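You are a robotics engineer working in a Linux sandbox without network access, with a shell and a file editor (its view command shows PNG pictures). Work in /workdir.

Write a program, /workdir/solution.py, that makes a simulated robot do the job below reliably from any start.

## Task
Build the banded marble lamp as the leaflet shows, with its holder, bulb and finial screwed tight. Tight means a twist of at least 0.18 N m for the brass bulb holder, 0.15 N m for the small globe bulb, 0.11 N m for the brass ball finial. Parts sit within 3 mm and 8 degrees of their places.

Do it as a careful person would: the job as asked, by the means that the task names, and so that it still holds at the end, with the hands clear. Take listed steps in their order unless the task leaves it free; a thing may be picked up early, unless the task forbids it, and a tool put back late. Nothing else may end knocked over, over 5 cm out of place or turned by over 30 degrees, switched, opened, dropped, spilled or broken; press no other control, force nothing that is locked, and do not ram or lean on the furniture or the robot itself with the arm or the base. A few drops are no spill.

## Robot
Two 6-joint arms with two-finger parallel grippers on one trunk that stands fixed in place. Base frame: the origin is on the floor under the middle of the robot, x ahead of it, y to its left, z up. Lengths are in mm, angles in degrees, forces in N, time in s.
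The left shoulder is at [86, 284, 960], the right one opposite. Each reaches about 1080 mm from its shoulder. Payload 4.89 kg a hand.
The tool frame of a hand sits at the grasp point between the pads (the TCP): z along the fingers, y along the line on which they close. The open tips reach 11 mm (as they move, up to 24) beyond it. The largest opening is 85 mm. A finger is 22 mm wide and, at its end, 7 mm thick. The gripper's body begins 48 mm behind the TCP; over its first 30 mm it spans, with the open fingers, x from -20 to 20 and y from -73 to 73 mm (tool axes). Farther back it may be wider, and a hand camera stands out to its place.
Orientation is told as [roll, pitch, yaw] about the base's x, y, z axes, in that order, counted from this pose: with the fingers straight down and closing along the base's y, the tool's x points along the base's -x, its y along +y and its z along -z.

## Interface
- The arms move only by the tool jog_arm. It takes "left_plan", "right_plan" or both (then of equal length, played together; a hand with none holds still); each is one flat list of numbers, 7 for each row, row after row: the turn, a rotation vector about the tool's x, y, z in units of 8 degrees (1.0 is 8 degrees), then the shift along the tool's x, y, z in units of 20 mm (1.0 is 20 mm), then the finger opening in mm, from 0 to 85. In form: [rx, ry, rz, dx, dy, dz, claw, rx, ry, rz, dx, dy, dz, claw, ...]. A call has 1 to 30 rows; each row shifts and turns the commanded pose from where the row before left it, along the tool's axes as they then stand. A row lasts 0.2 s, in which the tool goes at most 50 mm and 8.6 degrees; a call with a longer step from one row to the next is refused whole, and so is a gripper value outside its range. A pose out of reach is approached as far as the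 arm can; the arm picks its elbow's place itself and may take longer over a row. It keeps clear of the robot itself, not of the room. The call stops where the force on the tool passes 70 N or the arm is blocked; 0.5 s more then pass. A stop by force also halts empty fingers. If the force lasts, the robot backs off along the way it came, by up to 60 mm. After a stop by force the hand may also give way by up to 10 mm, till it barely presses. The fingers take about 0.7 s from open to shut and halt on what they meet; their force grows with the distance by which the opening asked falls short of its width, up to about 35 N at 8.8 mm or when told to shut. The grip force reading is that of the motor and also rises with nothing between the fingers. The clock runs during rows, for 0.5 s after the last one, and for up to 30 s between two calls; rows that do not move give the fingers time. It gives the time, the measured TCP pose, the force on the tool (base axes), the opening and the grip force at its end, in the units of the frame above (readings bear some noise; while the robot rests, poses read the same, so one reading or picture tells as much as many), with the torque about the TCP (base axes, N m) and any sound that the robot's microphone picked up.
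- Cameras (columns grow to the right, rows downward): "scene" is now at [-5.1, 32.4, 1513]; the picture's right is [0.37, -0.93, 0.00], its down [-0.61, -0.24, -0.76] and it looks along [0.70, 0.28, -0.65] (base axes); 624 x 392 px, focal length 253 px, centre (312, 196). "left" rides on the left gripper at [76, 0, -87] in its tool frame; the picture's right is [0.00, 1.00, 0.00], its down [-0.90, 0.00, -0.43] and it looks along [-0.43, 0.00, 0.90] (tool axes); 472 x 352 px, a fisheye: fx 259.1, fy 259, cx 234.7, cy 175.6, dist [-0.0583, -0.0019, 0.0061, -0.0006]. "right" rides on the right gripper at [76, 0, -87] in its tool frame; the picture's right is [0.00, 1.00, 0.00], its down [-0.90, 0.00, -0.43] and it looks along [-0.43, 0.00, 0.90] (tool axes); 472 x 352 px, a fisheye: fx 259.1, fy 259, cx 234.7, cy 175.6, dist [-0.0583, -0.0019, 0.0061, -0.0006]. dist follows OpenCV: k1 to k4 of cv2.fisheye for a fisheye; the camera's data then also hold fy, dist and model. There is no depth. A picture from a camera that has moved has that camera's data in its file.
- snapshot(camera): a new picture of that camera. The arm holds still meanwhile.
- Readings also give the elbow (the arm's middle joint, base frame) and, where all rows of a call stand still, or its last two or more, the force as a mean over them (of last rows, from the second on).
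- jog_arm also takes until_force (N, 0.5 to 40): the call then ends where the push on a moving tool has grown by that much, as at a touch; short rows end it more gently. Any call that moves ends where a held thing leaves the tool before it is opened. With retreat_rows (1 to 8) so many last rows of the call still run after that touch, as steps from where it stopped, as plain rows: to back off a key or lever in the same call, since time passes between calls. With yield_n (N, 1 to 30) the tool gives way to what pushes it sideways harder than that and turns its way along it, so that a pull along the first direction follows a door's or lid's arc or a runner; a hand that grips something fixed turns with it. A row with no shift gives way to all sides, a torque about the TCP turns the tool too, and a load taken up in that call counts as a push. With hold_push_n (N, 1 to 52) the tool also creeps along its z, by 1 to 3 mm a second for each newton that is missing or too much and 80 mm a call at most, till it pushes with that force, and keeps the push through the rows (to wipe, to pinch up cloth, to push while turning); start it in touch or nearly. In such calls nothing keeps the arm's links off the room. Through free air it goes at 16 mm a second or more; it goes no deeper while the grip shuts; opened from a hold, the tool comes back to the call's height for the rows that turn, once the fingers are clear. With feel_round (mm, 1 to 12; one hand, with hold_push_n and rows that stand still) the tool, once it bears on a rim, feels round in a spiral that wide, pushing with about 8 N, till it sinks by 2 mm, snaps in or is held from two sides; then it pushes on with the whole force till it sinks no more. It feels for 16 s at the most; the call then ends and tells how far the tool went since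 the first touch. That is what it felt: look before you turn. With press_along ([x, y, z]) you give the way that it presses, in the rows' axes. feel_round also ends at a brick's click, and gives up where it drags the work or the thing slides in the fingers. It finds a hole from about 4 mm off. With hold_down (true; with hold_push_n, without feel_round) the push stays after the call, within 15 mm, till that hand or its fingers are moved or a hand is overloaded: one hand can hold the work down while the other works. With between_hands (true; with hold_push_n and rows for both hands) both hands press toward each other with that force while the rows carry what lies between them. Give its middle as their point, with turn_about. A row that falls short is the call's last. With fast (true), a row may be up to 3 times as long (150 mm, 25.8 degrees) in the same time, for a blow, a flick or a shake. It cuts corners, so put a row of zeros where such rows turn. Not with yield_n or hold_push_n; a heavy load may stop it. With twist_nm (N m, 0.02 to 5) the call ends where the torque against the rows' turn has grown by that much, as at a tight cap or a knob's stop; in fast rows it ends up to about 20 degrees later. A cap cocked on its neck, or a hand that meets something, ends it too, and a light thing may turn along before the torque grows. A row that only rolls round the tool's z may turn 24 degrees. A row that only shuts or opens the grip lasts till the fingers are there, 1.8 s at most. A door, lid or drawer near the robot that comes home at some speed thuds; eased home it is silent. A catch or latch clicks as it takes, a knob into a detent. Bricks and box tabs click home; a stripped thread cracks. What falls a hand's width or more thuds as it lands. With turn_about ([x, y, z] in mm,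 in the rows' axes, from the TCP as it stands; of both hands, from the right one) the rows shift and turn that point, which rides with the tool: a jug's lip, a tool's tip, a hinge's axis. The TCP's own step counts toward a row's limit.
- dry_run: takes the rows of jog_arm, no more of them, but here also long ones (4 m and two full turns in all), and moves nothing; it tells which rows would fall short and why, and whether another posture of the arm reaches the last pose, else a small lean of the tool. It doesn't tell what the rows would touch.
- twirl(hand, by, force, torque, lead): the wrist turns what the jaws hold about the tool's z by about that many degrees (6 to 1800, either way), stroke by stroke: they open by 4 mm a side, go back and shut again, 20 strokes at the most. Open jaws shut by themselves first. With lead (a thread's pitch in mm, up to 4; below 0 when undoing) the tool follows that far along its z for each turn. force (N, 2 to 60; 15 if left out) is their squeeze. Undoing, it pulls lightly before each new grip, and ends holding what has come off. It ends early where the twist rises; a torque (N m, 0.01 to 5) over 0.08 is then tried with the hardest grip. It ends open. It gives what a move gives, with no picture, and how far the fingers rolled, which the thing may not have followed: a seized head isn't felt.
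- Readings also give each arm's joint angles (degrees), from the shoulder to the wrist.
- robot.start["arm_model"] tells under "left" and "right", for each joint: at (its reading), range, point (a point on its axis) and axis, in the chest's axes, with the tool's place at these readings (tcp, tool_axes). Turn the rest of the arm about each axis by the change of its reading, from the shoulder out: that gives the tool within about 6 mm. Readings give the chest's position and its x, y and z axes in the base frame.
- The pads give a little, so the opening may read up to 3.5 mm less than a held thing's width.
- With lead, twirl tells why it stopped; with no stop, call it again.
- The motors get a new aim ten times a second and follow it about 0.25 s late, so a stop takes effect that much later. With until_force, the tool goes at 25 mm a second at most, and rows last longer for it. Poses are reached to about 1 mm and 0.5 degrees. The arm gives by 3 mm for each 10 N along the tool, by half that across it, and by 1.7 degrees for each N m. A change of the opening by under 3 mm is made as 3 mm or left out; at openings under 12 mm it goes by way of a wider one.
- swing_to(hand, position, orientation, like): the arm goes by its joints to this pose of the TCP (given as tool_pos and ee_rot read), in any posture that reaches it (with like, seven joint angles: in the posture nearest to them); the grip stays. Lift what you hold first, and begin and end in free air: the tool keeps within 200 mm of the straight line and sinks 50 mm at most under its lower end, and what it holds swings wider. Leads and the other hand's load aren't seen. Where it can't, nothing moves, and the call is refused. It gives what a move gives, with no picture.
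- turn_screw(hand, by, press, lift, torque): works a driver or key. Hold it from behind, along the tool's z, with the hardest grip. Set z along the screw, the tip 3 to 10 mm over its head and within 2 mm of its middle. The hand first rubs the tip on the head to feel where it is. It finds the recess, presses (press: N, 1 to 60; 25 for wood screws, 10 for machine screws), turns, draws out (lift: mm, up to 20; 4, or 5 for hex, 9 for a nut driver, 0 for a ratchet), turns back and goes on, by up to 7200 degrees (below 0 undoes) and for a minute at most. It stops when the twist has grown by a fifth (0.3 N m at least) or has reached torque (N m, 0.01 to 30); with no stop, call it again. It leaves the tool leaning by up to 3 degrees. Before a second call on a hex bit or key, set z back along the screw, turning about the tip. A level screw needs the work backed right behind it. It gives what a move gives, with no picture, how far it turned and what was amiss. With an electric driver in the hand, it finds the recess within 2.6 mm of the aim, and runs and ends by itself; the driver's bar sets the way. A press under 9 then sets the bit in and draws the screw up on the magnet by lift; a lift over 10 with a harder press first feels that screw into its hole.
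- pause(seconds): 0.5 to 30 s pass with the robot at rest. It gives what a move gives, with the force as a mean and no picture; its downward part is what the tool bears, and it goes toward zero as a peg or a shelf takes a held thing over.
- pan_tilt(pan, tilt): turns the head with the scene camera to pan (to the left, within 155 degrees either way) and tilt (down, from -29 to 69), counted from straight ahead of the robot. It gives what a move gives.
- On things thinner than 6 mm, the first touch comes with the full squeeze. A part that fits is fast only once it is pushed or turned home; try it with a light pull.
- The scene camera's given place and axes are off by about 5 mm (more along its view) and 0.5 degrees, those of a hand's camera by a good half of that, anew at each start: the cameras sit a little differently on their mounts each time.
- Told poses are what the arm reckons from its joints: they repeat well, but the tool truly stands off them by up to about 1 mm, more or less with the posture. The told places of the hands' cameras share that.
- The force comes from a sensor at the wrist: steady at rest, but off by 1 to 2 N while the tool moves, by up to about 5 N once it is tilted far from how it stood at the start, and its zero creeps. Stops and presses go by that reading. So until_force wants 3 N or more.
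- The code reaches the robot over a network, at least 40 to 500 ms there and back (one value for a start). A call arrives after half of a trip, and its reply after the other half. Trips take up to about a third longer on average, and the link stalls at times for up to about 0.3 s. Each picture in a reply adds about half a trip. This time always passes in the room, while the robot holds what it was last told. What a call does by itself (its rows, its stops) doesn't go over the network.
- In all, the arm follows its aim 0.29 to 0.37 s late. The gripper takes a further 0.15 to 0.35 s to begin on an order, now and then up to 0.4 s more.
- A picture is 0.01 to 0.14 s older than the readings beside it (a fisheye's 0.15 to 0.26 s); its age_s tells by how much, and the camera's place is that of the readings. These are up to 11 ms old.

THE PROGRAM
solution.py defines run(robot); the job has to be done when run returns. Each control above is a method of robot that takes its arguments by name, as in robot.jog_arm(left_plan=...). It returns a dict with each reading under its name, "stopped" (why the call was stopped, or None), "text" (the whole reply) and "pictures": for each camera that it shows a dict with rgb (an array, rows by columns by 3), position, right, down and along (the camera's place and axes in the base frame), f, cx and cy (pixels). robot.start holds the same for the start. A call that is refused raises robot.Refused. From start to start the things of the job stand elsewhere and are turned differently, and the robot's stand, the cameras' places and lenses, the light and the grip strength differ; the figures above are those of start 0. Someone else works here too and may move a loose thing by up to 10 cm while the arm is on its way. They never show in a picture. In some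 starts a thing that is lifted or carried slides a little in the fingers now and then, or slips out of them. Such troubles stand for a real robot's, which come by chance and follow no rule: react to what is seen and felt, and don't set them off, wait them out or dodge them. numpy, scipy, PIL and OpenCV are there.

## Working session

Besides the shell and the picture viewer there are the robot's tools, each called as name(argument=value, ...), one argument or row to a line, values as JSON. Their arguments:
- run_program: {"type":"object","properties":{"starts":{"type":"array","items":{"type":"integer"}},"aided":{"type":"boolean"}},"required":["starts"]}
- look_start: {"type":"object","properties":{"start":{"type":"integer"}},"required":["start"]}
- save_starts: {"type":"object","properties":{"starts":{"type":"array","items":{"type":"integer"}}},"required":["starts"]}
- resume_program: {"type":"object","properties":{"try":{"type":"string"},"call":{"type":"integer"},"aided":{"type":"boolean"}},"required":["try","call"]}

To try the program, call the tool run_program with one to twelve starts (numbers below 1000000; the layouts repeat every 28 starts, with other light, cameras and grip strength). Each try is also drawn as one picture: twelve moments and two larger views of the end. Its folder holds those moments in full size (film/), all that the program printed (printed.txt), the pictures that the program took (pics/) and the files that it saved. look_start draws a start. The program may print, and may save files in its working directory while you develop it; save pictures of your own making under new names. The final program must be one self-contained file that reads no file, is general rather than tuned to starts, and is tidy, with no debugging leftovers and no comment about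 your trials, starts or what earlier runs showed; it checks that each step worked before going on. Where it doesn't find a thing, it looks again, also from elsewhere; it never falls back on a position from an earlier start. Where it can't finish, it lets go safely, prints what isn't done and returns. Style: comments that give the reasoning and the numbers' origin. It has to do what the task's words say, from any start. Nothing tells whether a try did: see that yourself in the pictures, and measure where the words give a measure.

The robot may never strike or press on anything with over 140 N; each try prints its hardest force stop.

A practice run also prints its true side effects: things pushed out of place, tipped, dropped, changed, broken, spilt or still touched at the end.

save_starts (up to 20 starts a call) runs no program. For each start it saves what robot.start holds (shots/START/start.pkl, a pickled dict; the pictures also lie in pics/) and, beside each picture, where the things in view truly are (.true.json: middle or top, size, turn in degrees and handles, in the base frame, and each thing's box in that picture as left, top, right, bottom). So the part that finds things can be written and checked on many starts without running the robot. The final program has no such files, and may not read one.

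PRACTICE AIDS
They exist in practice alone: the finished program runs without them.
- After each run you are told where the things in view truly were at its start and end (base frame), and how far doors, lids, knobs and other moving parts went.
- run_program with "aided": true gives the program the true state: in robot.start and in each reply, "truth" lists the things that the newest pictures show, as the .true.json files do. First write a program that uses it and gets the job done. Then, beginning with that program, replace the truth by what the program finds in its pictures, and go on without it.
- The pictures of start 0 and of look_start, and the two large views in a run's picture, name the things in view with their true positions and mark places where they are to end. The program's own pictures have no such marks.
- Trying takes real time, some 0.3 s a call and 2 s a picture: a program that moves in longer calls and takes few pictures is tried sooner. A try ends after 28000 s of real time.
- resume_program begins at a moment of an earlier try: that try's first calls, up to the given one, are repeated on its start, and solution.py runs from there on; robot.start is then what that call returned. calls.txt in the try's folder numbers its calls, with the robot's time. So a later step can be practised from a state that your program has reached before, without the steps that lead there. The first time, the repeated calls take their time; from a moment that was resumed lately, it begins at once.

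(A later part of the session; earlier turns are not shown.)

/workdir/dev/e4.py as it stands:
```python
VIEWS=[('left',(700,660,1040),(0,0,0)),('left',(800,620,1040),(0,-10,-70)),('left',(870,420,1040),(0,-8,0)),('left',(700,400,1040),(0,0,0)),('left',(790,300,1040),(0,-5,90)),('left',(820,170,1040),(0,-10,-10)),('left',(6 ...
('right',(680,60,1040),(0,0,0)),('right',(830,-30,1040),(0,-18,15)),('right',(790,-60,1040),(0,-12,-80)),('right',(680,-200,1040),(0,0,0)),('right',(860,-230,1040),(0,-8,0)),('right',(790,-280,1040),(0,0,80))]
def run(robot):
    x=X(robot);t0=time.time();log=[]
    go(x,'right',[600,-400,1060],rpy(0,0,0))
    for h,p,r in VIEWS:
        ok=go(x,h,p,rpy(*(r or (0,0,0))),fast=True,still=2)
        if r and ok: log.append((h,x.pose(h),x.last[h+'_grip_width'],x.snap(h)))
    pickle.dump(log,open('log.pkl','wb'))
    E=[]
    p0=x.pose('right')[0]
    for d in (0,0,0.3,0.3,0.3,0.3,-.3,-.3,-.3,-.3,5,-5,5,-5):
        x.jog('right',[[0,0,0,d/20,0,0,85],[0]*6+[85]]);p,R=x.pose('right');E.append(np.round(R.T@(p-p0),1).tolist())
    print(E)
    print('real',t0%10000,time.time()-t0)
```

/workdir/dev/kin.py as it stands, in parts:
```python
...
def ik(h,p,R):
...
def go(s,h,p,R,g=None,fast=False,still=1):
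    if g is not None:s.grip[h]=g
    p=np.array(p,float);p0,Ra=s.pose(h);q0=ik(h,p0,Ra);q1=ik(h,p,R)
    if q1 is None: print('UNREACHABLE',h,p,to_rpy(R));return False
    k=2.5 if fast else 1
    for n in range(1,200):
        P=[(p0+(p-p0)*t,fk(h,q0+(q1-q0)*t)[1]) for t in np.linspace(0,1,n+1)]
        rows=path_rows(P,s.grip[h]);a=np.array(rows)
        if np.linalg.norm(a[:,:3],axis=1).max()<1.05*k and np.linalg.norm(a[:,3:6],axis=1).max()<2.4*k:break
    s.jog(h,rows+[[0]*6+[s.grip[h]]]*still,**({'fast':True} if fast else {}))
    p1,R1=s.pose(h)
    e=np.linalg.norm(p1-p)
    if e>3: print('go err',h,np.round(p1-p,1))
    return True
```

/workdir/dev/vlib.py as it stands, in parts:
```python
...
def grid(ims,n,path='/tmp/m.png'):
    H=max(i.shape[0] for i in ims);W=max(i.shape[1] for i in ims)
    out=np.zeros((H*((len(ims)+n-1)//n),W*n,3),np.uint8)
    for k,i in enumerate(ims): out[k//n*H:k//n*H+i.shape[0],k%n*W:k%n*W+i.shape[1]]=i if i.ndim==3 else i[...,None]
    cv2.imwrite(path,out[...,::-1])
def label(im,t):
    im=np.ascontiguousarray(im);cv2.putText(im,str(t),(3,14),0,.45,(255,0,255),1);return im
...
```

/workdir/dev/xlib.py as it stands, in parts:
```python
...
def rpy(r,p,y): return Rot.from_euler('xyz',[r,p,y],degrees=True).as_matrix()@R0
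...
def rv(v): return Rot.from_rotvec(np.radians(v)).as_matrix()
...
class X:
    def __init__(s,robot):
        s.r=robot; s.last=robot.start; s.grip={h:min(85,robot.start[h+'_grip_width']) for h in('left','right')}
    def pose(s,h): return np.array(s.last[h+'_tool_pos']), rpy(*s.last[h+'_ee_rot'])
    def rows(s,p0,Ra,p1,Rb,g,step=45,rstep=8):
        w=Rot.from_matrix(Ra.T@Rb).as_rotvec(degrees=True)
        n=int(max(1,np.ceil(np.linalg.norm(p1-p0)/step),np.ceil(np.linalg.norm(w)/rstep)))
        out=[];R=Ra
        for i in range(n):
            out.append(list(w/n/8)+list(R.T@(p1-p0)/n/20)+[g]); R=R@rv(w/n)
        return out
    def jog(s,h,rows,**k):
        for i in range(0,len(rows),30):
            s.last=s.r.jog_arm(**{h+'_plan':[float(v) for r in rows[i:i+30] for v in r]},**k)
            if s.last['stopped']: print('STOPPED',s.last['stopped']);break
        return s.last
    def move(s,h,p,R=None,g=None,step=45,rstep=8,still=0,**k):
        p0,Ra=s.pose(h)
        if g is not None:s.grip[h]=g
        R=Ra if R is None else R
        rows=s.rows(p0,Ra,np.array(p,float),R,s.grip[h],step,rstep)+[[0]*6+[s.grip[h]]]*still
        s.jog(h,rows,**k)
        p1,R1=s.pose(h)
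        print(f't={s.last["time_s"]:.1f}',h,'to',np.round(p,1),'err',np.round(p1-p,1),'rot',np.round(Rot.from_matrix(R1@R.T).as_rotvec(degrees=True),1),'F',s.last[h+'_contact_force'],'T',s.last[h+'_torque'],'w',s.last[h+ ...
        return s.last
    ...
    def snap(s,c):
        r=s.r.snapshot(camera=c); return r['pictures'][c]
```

```bash
cd /workdir/dev
python3 - <<'E'
import re
s=open('xlib.py').read()
s=s.replace("s.r=robot; s.last=robot.start;","s.r=robot; s.last=robot.start; s.cmd={h:s.pose(h) for h in('left','right')};")
s=s.replace("""            if s.last['stopped']: print('STOPPED',s.last['stopped']);break
""","""            p,R=s.cmd[h]
            for r in rows[i:i+30]: p,R=p+R@np.array(r[3:6])*20,R@rv(np.array(r[:3])*8)
            s.cmd[h]=(p,R)
            if s.last['stopped'] or 'hold_push_n' in k or 'yield_n' in k: s.cmd[h]=s.pose(h)
            if s.last['stopped']: print('  STOP',s.last['stopped'][:150]);break
""")
s=s.replace("        p0,Ra=s.pose(h)\n","        p0,Ra=s.cmd[h]\n")
i=s.index("        print(f't=");j=s.index("\n",i)
s=s[:i]+"        pass"+s[j:]
s+='''    def st(s,h,tag=''):
        L=s.last;print(f'{L["time_s"]:.0f}s',tag,L[h+'_tool_pos'],L[h+'_ee_rot'],'F',L[h+'_contact_force'],'T',L[h+'_torque'],'w',L[h+'_grip_width'],L[h+'_gripper_force'],{k:v for k,v in L.items() if not any(k.startswith(a) for a in('left_','right_','chest','head','time','text','truth','pictures','stopped','left joints','right joints'))} or '')
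def tip(w): return np.interp(w,[0,12,30,43,56,70,85],[24.4,24.5,23.8,22.6,20.1,16.5,11.3])
def tool(az,tilt):
    """tilt>0: camera above, tool points toward az"""
    d=np.array([np.cos(np.radians(az)),np.sin(np.radians(az)),0]);up=np.array([0,0,1.]);t=np.radians(tilt)
    z=np.sin(t)*d-np.cos(t)*up;x=np.cos(t)*d+np.sin(t)*up
    return np.column_stack([x,np.cross(z,x),z])
'''
open('xlib.py','w').write(s)
s=open('kin.py').read().replace("p0,Ra=s.pose(h);q0=ik(h,p0,Ra)","p0,Ra=s.cmd[h];q0=ik(h,p0,Ra)")
open('kin.py','w').write(s)
E
cat > e5.py <<'E'
def run(robot):
    x=X(robot);log=[];h='left';UP=np.array([0,0,1.])
    F=np.array([706,72,0.]);base=762
    def pic(tag): log.append((tag,h,x.pose(h),x.last[h+'_grip_width'],x.snap(h)))
    go(x,'right',[560,-450,1060],rpy(0,0,0))
    # name, xy, yaw, bottom z, height, width, apex above bottom, az at pick
    parts=[('short',(847,402),9,740,32,48,14,9-90),('band',(733,449),-87,758,6,43,-4,3),('thin',(785,238),-144,740,12,40,1.5,-54),('band',(729,524),-87,758,6,43,-4,3),
      ('thin',(932,309),47,740,12,40,1.5,-43),('band',(726,599),-87,758,6,43,-4,3),('tall',(868,149),70,740,44,52,25,-110)]
    for name,c,yaw,z0,H,w,ap,az in parts:
        th=38;R=tool(az,th);c=np.array([*c,z0])
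        apex=np.array([-11,0,tip(w)]);d=np.array([np.cos(np.radians(az)),np.sin(np.radians(az)),0])
        p=c+UP*ap-2*d-R@apex
        off=R.T@(c-p)
        op=min(85,w+22)
        go(x,h,[*x.cmd[h][0][:2],960],x.cmd[h][1])
        if not go(x,h,[*p[:2],960],R,g=op,fast=True):continue
        x.move(h,p+UP*45,still=1);pic(name+' pre')
        x.move(h,p,step=15,still=1);x.move(h,p,g=0,still=2);x.st(h,name+' grasp');pic(name+' grasp')
        x.move(h,p+UP*30,step=10,still=3);x.st(h,'lift')
        x.move(h,[*p[:2],960])
        R=tool(0,th)
        at=lambda z,dx=0:F+[dx,0,z]-R@off
        go(x,h,at(925,-45),R,still=2);pic(name+' beside')
        x.move(h,at(908),step=15,still=2);pic(name+' over')
        for k in range(4):
            x.move(h,at(base-5),step=5,until_force=5)
            pb=x.pose(h)[0]+x.pose(h)[1]@off;x.st(h,f'down bottom={np.round(pb,1)}')
            if pb[2]<base+6:break
            pic(name+' stuck')
            r=x.jog(h,[[0]*6+[0]]*3,hold_push_n=8,feel_round=3,press_along=list(R.T@-UP))
            pb=x.pose(h)[0]+x.pose(h)[1]@off;x.st(h,f'feel bottom={np.round(pb,1)}')
            F[:2]=pb[:2]
        x.move(h,x.cmd[h][0],g=w+18,still=2)
        x.move(h,x.cmd[h][0]-R[:,2]*70,still=1);pic(name+' done')
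        t=[t for t in x.r.snapshot(camera=h)['truth'] if np.hypot(*(np.array(t['centre'][:2])-F[:2]))<20]
        print('   ',[(a['name'][:9],a['centre'],a['yaw']) for a in t][-3:]); 
        F[:2]=[a for a in t if 'foot' in a['name']][0]['centre'][:2]
        base+=H
        pickle.dump(log,open('log.pkl','wb'))
    go(x,h,[*x.cmd[h][0][:2],1000],x.cmd[h][1])
E
cat xlib.py kin.py e5.py > ../solution.py; (sleep 60; ps aux --sort=-%cpu | head -8 | cut -c1-200 > /tmp/ps.txt) > /dev/null 2>&1 &
```

```text
(no output)
```

run_program(
  starts=[16],
  aided=true,
)

```text
start 16: the program ran to its end; ended at 371 s after 158 calls; force stops 0; side effects: none; picture: runs/008_start16/film.png
truly, at the start (base frame, mm): marble lamp foot middle [706.0, 72.0, 821.0], turned 90.0 degrees; short marble block middle [847.0, 402.0, 756.0], turned 9.0 degrees; brass band middle [726.0, 599.0, 761.0], turned -87.0 degrees; thin marble block middle [785.0, 238.0, 746.0], turned -144.0 degrees; brass band middle [729.0, 524.0, 761.0], turned -87.0 degrees; thin marble block middle [932.0, 309.0, 746.0], turned 47.0 degrees; brass band middle [733.0, 449.0, 761.0], turned -87.0 degrees; tall marble block middle [868.0, 149.0, 762.0], turned 70.0 degrees; harp saddle middle [697.0, 327.0, 757.0], turned -87.0 degrees; brass lamp harp middle [705.0, -212.0, 817.0], turned -97.0 degrees; small lampshade middle [934.0, -171.0, 794.0], turned 167.0 degrees; brass bulb holder middle [799.0, -237.0, 755.0], turned -179.0 degrees; small globe bulb middle [820.0, 58.0, 759.0], turned 156.0 degrees; brass ball finial middle [912.0, 25.0, 752.0], turned 159.0 degrees; oak parts stand middle [710.0, -167.0, 755.0], turned -97.0 degrees; oak peg board middle [732.0,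 474.0, 751.0], turned -87.0 degrees
truly, at the end (base frame, mm): marble lamp foot middle [706.0, 71.0, 821.0], turned 90.0 degrees; short marble block middle [815.0, 465.0, 756.0], turned 12.0 degrees; brass band middle [706.0, 71.0, 805.0], turned -90.0 degrees; thin marble block middle [706.0, 71.0, 778.0], turned -90.0 degrees; brass band middle [706.0, 71.0, 787.0], turned -90.0 degrees; thin marble block middle [706.0, 71.0, 796.0], turned 90.0 degrees; brass band middle [706.0, 71.0, 769.0], turned -90.0 degrees; tall marble block middle [706.0, 71.0, 830.0], turned -179.0 degrees; harp saddle middle [696.0, 328.0, 757.0], turned -87.0 degrees; brass lamp harp middle [705.0, -212.0, 817.0], turned -97.0 degrees; small lampshade middle [934.0, -171.0, 794.0], turned 167.0 degrees; brass bulb holder middle [799.0, -237.0, 755.0], turned -179.0 degrees; small globe bulb middle [820.0, 58.0, 759.0], turned 156.0 degrees; brass ball finial middle [912.0, 25.0, 752.0], turned 159.0 degrees; oak parts stand middle [710.0, -167.0, 755.0], turned -97.0 degrees
=[708.5  70.8 807.5] [701.0, 70.9, 833.8] [0.2, 38.2, -179.8] F [-0.4, 1.0, -2.1] T [-0.09, -0.18, -0.05] w 40.0 44.1 
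277s down bottom=[708.7  70.8 812.3] [701.2, 70.9, 838.6] [0.2, 38.2, -179.8] F [-0.2, 1.1, -2.8] T [-0.11, -0.2, -0.08] w 40.0 44.7 
    [('brass ban', [706.0, 71.0, 787.0], -90.0), ('thin marb', [707.0, 71.0, 796.0], 90.0), ('brass ban', [706.0, 71.0, 769.0], -90.0)]
292s band grasp [721.1, 599.1, 779.2] [0.0, 38.1, -177.4] F [-0.5, 1.0, -2.0] T [-0.08, -0.2, -0.07] w 43.2 44.2 
294s lift [720.9, 598.9, 808.6] [0.0, 38.1, -177.4] F [0.0, 1.3, -3.8] T [-0.11, -0.25, -0.1] w 43.2 44.1 
  STOP stopped in row 3 (left hand): the force on the tool changed by as much as was asked; the commanded pose now lies on the row's line, as far along as th
311s down bottom=[707.   70.8 903.5] [699.7, 70.9, 924.1] [0.1, 38.1, 179.6] F [0.1, 0.8, -1.5] T [-0.1, -0.22, -0.06] w 42.8 43.6 
322s feel bottom=[709.3  71.5 823.1] [702.2, 71.5, 843.7] [0.2, 37.5, -179.8] F [-0.3, 1.3, -2.8] T [-0.12, -0.18, -0.09] w 42.8 43.4 {'the left tool went since the first touch': [2.6, 0.5, -80.3]}
323s down bottom=[709.2  71.8 824.3] [702.1, 71.8, 844.9] [0.1, 37.6, -179.8] F [2.1, 1.4, -4.3] T [-0.07, -0.24, -0.05] w 42.8 43.5 
    [('brass ban', [706.0, 71.0, 787.0], -90.0), ('thin marb', [707.0, 71.0, 796.0], 90.0), ('brass ban', [706.0, 71.0, 769.0], -90.0)]
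338s tall grasp [869.8, 153.9, 789.5] [0.1, 37.6, 70.1] F [0.7, -2.7, 4.1] T [0.41, 0.12, -0.21] w 52.0 44.4 
340s lift [869.3, 153.9, 818.9] [0.1, 37.6, 70.1] F [1.3, -2.4, -1.4] T [0.37, 0.13, -0.2] w 52.0 44.1 
  STOP stopped in row 6 (left hand): the force on the tool changed by as much as was asked; the commanded pose now lies on the row's line, as far along as th
355s down bottom=[706.5  71.  890.7] [700.0, 71.0, 938.9] [0.0, 38.4, -180.0] F [0.1, 1.4, -4.8] T [-0.13, -0.19, -0.11] w 52.0 44.0 
364s feel bottom=[706.9  71.1 810.5] [701.1, 70.8, 858.8] [-0.4, 37.5, 179.8] F [-0.4, 1.3, -3.9] T [-0.13, -0.15, -0.09] w 52.0 44.6 {'the left tool went since the first touch': [1.0, 0.3, -79.6]}
  STOP stopped in row 5 (left hand): the force on the tool changed by as much as was asked; the commanded pose now lies on the row's line, as far along as th
366s down bottom=[706.5  71.7 825.4] [700.7, 71.4, 873.7] [-0.4, 37.6, 179.8] F [0.0, 1.6, -4.7] T [-0.14, -0.22, -0.1] w 52.0 44.7 
    [('thin marb', [706.0, 71.0, 796.0], 90.0), ('brass ban', [706.0, 71.0, 769.0], -90.0), ('tall marb', [706.0, 71.0, 830.0], -179.0)]
```

```bash
cat /tmp/ps.txt; cd /workdir; head -30 $(ls -d runs/*|tail -1)/printed.txt | cut -c1-250
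```

```text
USER       PID %CPU %MEM    VSZ   RSS TTY      STAT START   TIME COMMAND
root         1  0.5  0.2  62916 11828 ?        S<Ll 18:26   0:08 /process_api --firecracker-init --addr 0.0.0.0:2024 --max-ws-buffer-size 32768 --block-local-connections --log-vsock-port 5002 --contro
root      1233  0.3  0.0      0     0 ?        I    18:43   0:02 [kdamond.0]
root      1314  0.0  0.0      0     0 ?        I    18:48   0:00 [kworker/1:1-virtio_vsock]
root       343  0.0  0.0      0     0 ?        I    18:26   0:00 [kworker/0:2-events_power_efficient]
12s short grasp [845.6, 408.6, 777.4] [0.0, 37.8, 98.8] F [0.5, -1.8, 0.6] T [0.29, 0.09, -0.03] w 0.0 35.6 
14s lift [845.8, 408.8, 807.9] [0.0, 37.8, 98.8] F [1.5, -2.0, -0.2] T [0.23, 0.19, -0.12] w 0.0 36.3 
  STOP stopped in row 6 (left hand): the force on the tool changed by as much as was asked; the commanded pose now lies on the row's line, as far along as th
30s down bottom=[705.5  72.1 890.8] [698.8, 72.1, 928.6] [0.0, 38.0, -179.9] F [0.8, 0.6, -1.2] T [-0.09, -0.14, -0.04] w 0.0 34.7 
48s feel bottom=[702.9  73.9 890.3] [696.1, 73.9, 928.1] [0.1, 38.2, -179.8] F [-3.0, 1.3, 6.7] T [0.0, -0.15, 0.0] w 0.0 36.7 {'the left tool went since the first touch': [-2.7, 1.6, -0.5]}
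  STOP stopped in row 3 (left hand): the force on the tool changed by as much as was asked; the commanded pose now lies on the row's line, as far along as th
49s down bottom=[702.7  73.7 890.2] [695.8, 73.8, 928.0] [0.2, 38.3, -179.8] F [-1.1, 0.5, -1.2] T [-0.08, -0.09, -0.05] w 0.0 35.9 
67s feel bottom=[698.4  69.4 886.4] [691.6, 69.3, 924.2] [0.3, 38.2, -178.0] F [-3.7, 1.9, 6.2] T [-0.1, -0.19, -0.08] w 0.0 36.3 {'the left tool went since the first touch': [-4.8, -4.8, -4.0]}
  STOP stopped in row 2 (left hand): the force on the tool changed by as much as was asked; the commanded pose now lies on the row's line, as far along as th
68s down bottom=[698.4  69.4 886.4] [691.5, 69.3, 924.2] [0.2, 38.3, -178.0] F [-3.3, 1.2, -0.7] T [-0.11, -0.12, -0.1] w 0.0 36.1 
86s feel bottom=[693.9  69.8 882.6] [686.6, 69.2, 920.3] [0.1, 39.0, -174.5] F [-2.7, 4.3, 5.7] T [0.0, -0.32, -0.02] w 0.0 36.0 {'the left tool went since the first touch': [-5.0, -0.1, -3.9]}
  STOP stopped in row 2 (left hand): the force on the tool changed by as much as was asked; the commanded pose now lies on the row's line, as far along as th
87s down bottom=[693.6  69.7 882.5] [686.4, 69.1, 920.2] [0.2, 38.8, -174.4] F [-2.2, 1.0, -0.7] T [-0.08, -0.15, -0.07] w 0.0 36.1 
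104s feel bottom=[688.5  69.9 877.8] [680.8, 68.9, 915.4] [0.4, 39.7, -170.6] F [-5.9, -4.7, 5.8] T [-0.05, -0.35, -0.17] w 0.0 34.8 {'the left tool went since the first touch': [-5.6, 0.4, -5.1]}
    [('marble la', [707.0, 71.0, 821.0], 90.0)]
go err left [ 2.7  2.3 -4. ]
go err left [ 1.   3.4 -3.4]
121s band grasp [725.0, 451.6, 775.5] [-0.2, 37.3, -176.9] F [0.2, -1.1, -2.2] T [-0.2, -0.23, -0.13] w 42.8 44.5 
123s lift [724.8, 452.4, 805.6] [-0.4, 37.3, -176.9] F [-0.1, 1.3, -3.3] T [-0.12, -0.2, -0.1] w 42.8 44.7 
go err left [ 1.9  2.6 -4.6]
  STOP stopped in row 3 (left hand): the force on the tool changed by as much as was asked; the commanded pose now lies on the row's line, as far along as th
139s down bottom=[709.4  73.5 899.8] [702.3, 73.5, 920.4] [0.0, 37.5, -179.7] F [-0.1, 1.0, -2.2] T [-0.08, -0.18, -0.06] w 42.8 44.4 
151s feel bottom=[704.7  71.6 819.7] [697.6, 71.6, 840.3] [0.2, 37.6, -179.7] F [-0.2, 1.3, -2.8] T [-0.12, -0.16, -0.09] w 42.8 44.6 {'the left tool went since the first touch': [-4.4, -1.8, -79.8]}
154s down bottom=[704.8  71.7 789. ] [697.7, 71.7, 809.6] [0.2, 37.6, -179.7] F [-0.1, 1.3, -3.0] T [-0.14, -0.18, -0.1] w 42.8 44.0 
    [('marble la', [707.0, 71.0, 821.0], 90.0), ('brass ban', [706.0, 71.0, 769.0], -90.0)]
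169s thin grasp [782.2, 243.8, 766.1] [-0.1, 38.2, 125.8] F [0.5, -0.9, -0.5] T [0.09, 0.05, 0.0] w 40.0 44.1 
171s lift [782.0, 243.5, 795.1] [-0.1, 38.2, 125.8] F [0.9, -1.0, -1.8] T [0.06, 0.05, -0.01] w 40.0 44.7 
190s down bottom=[708.7  71.2 794.4] [701.1, 71.3, 820.7] [0.3, 38.3, -179.8] F [-0.2, 0.8, -2.5] T [-0.06, -0.18, -0.04] w 40.0 44.1 
    [('marble la', [707.0, 71.0, 821.0], 90.0), ('thin marb', [706.0, 71.0, 778.0], -90.0), ('brass ban', [706.0, 71.0, 769.0], -90.0)]
go err left [ 2.2  1.3 -2.3]
```

```bash
cd /workdir/dev
python3 - <<'E'
from vlib import *
L=pickle.load(open('../runs/008_start16/log.pkl','rb'))
print([(i,l[0]) for i,l in enumerate(L)])
sel=[i for i,l in enumerate(L) if l[0] in('band pre','band grasp','band beside','band over','thin beside','thin over','tall pre','tall beside','tall over','tall done')]
sel=sel[:6]+sel[-4:]+[0,13]
grid([label(L[i][4]['rgb'].copy(),L[i][0]) for i in sel],4)
E
```

```text
[(0, 'short pre'), (1, 'short grasp'), (2, 'short beside'), (3, 'short over'), (4, 'short stuck'), (5, 'short stuck'), (6, 'short stuck'), (7, 'short stuck'), (8, 'short done'), (9, 'band pre'), (10, 'band grasp'), (11, 'band beside'), (12, 'band over'), (13, 'band stuck'), (14, 'band done'), (15, 'thin pre'), (16, 'thin grasp'), (17, 'thin beside'), (18, 'thin over'), (19, 'thin done'), (20, 'band pre'), (21, 'band grasp'), (22, 'band beside'), (23, 'band over'), (24, 'band done'), (25, 'thin pre'), (26, 'thin grasp'), (27, 'thin beside'), (28, 'thin over'), (29, 'thin stuck'), (30, 'thin done'), (31, 'band pre'), (32, 'band grasp'), (33, 'band beside'), (34, 'band over'), (35, 'band stuck'), (36, 'band done'), (37, 'tall pre'), (38, 'tall grasp'), (39, 'tall beside'), (40, 'tall over'), (41, 'tall stuck'), (42, 'tall done')]
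```

View /tmp/m.png

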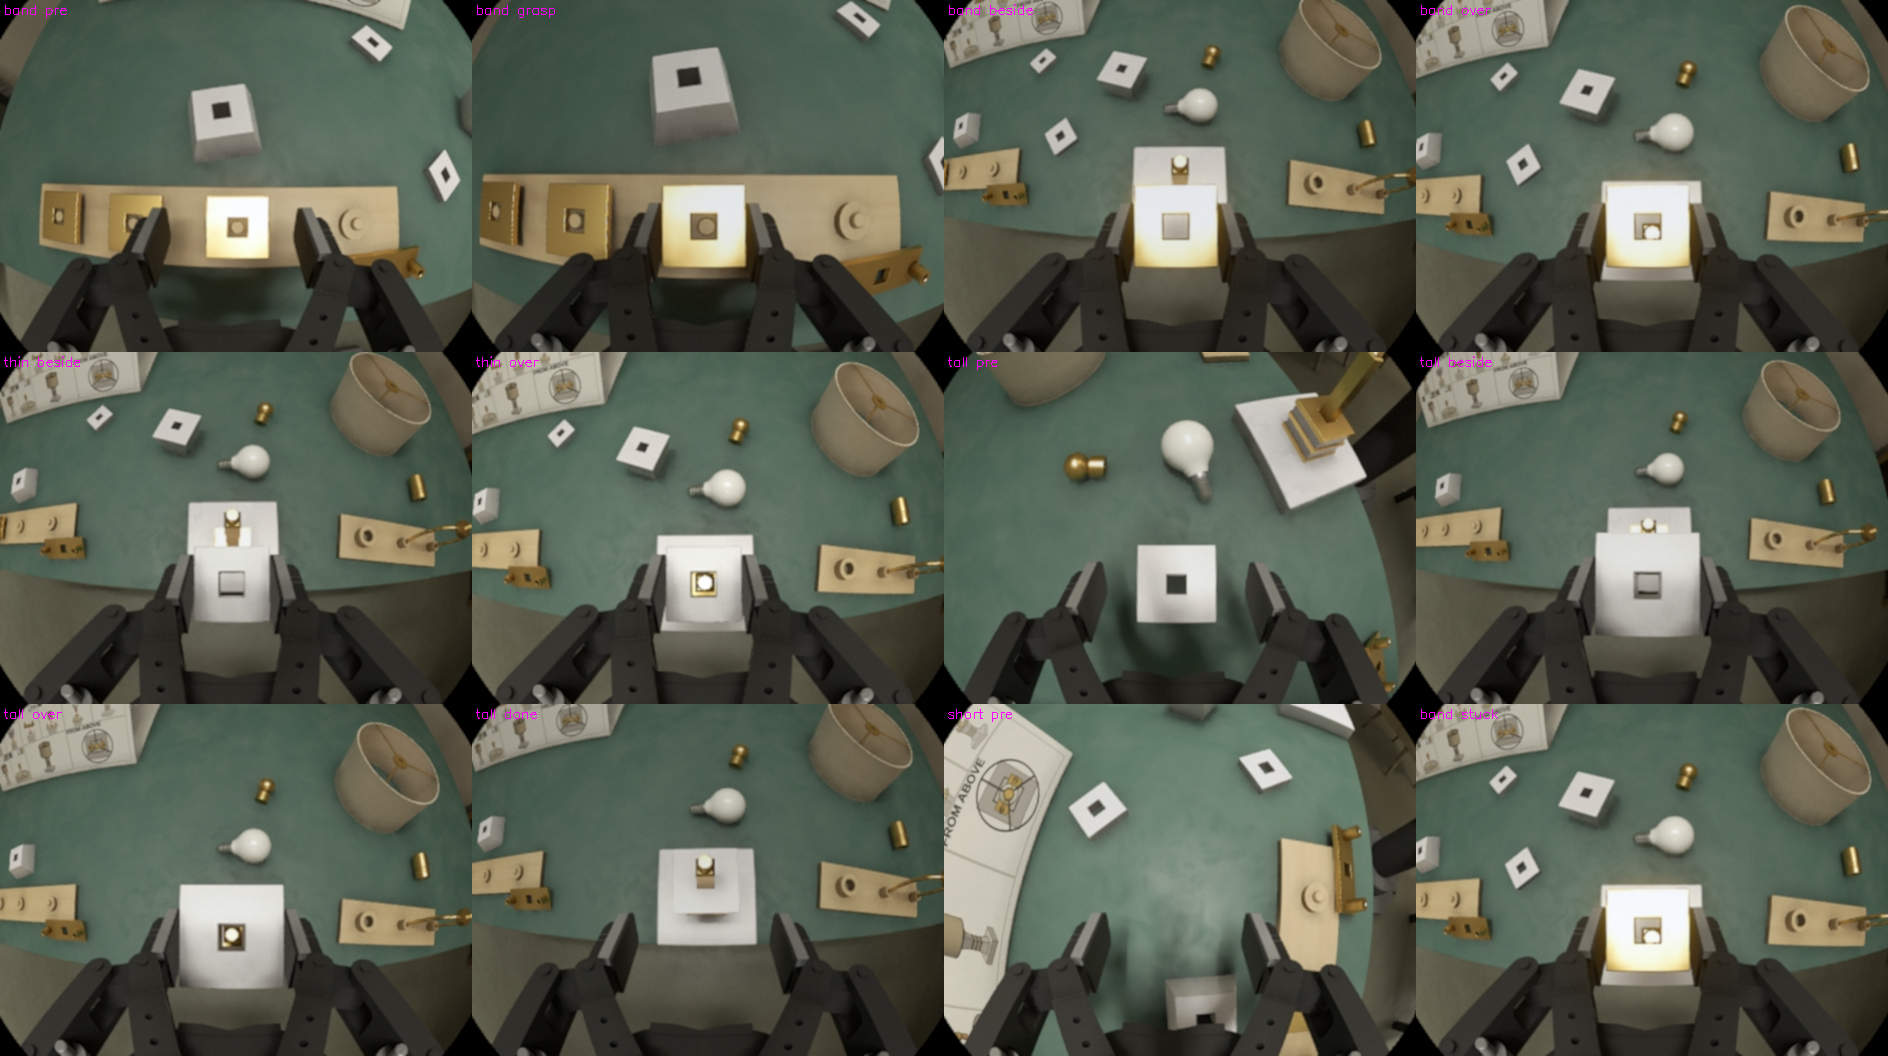

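```bash
cd /workdir/dev
python3 - <<'E'
from vlib import *
L=pickle.load(open('../runs/007_start1/log.pkl','rb'))
ims=[l[3]['rgb'] for l in L[:12]]
grid(ims,4)
ims=[]
for s in range(12):
    L=pickle.load(open(f'../runs/007_start{s}/log.pkl','rb'))
    ims.append(L[4 if s%2 else 9][3]['rgb'][:260])
grid(ims,4,'/tmp/m2.png')
E
```

```text
(no output)
```

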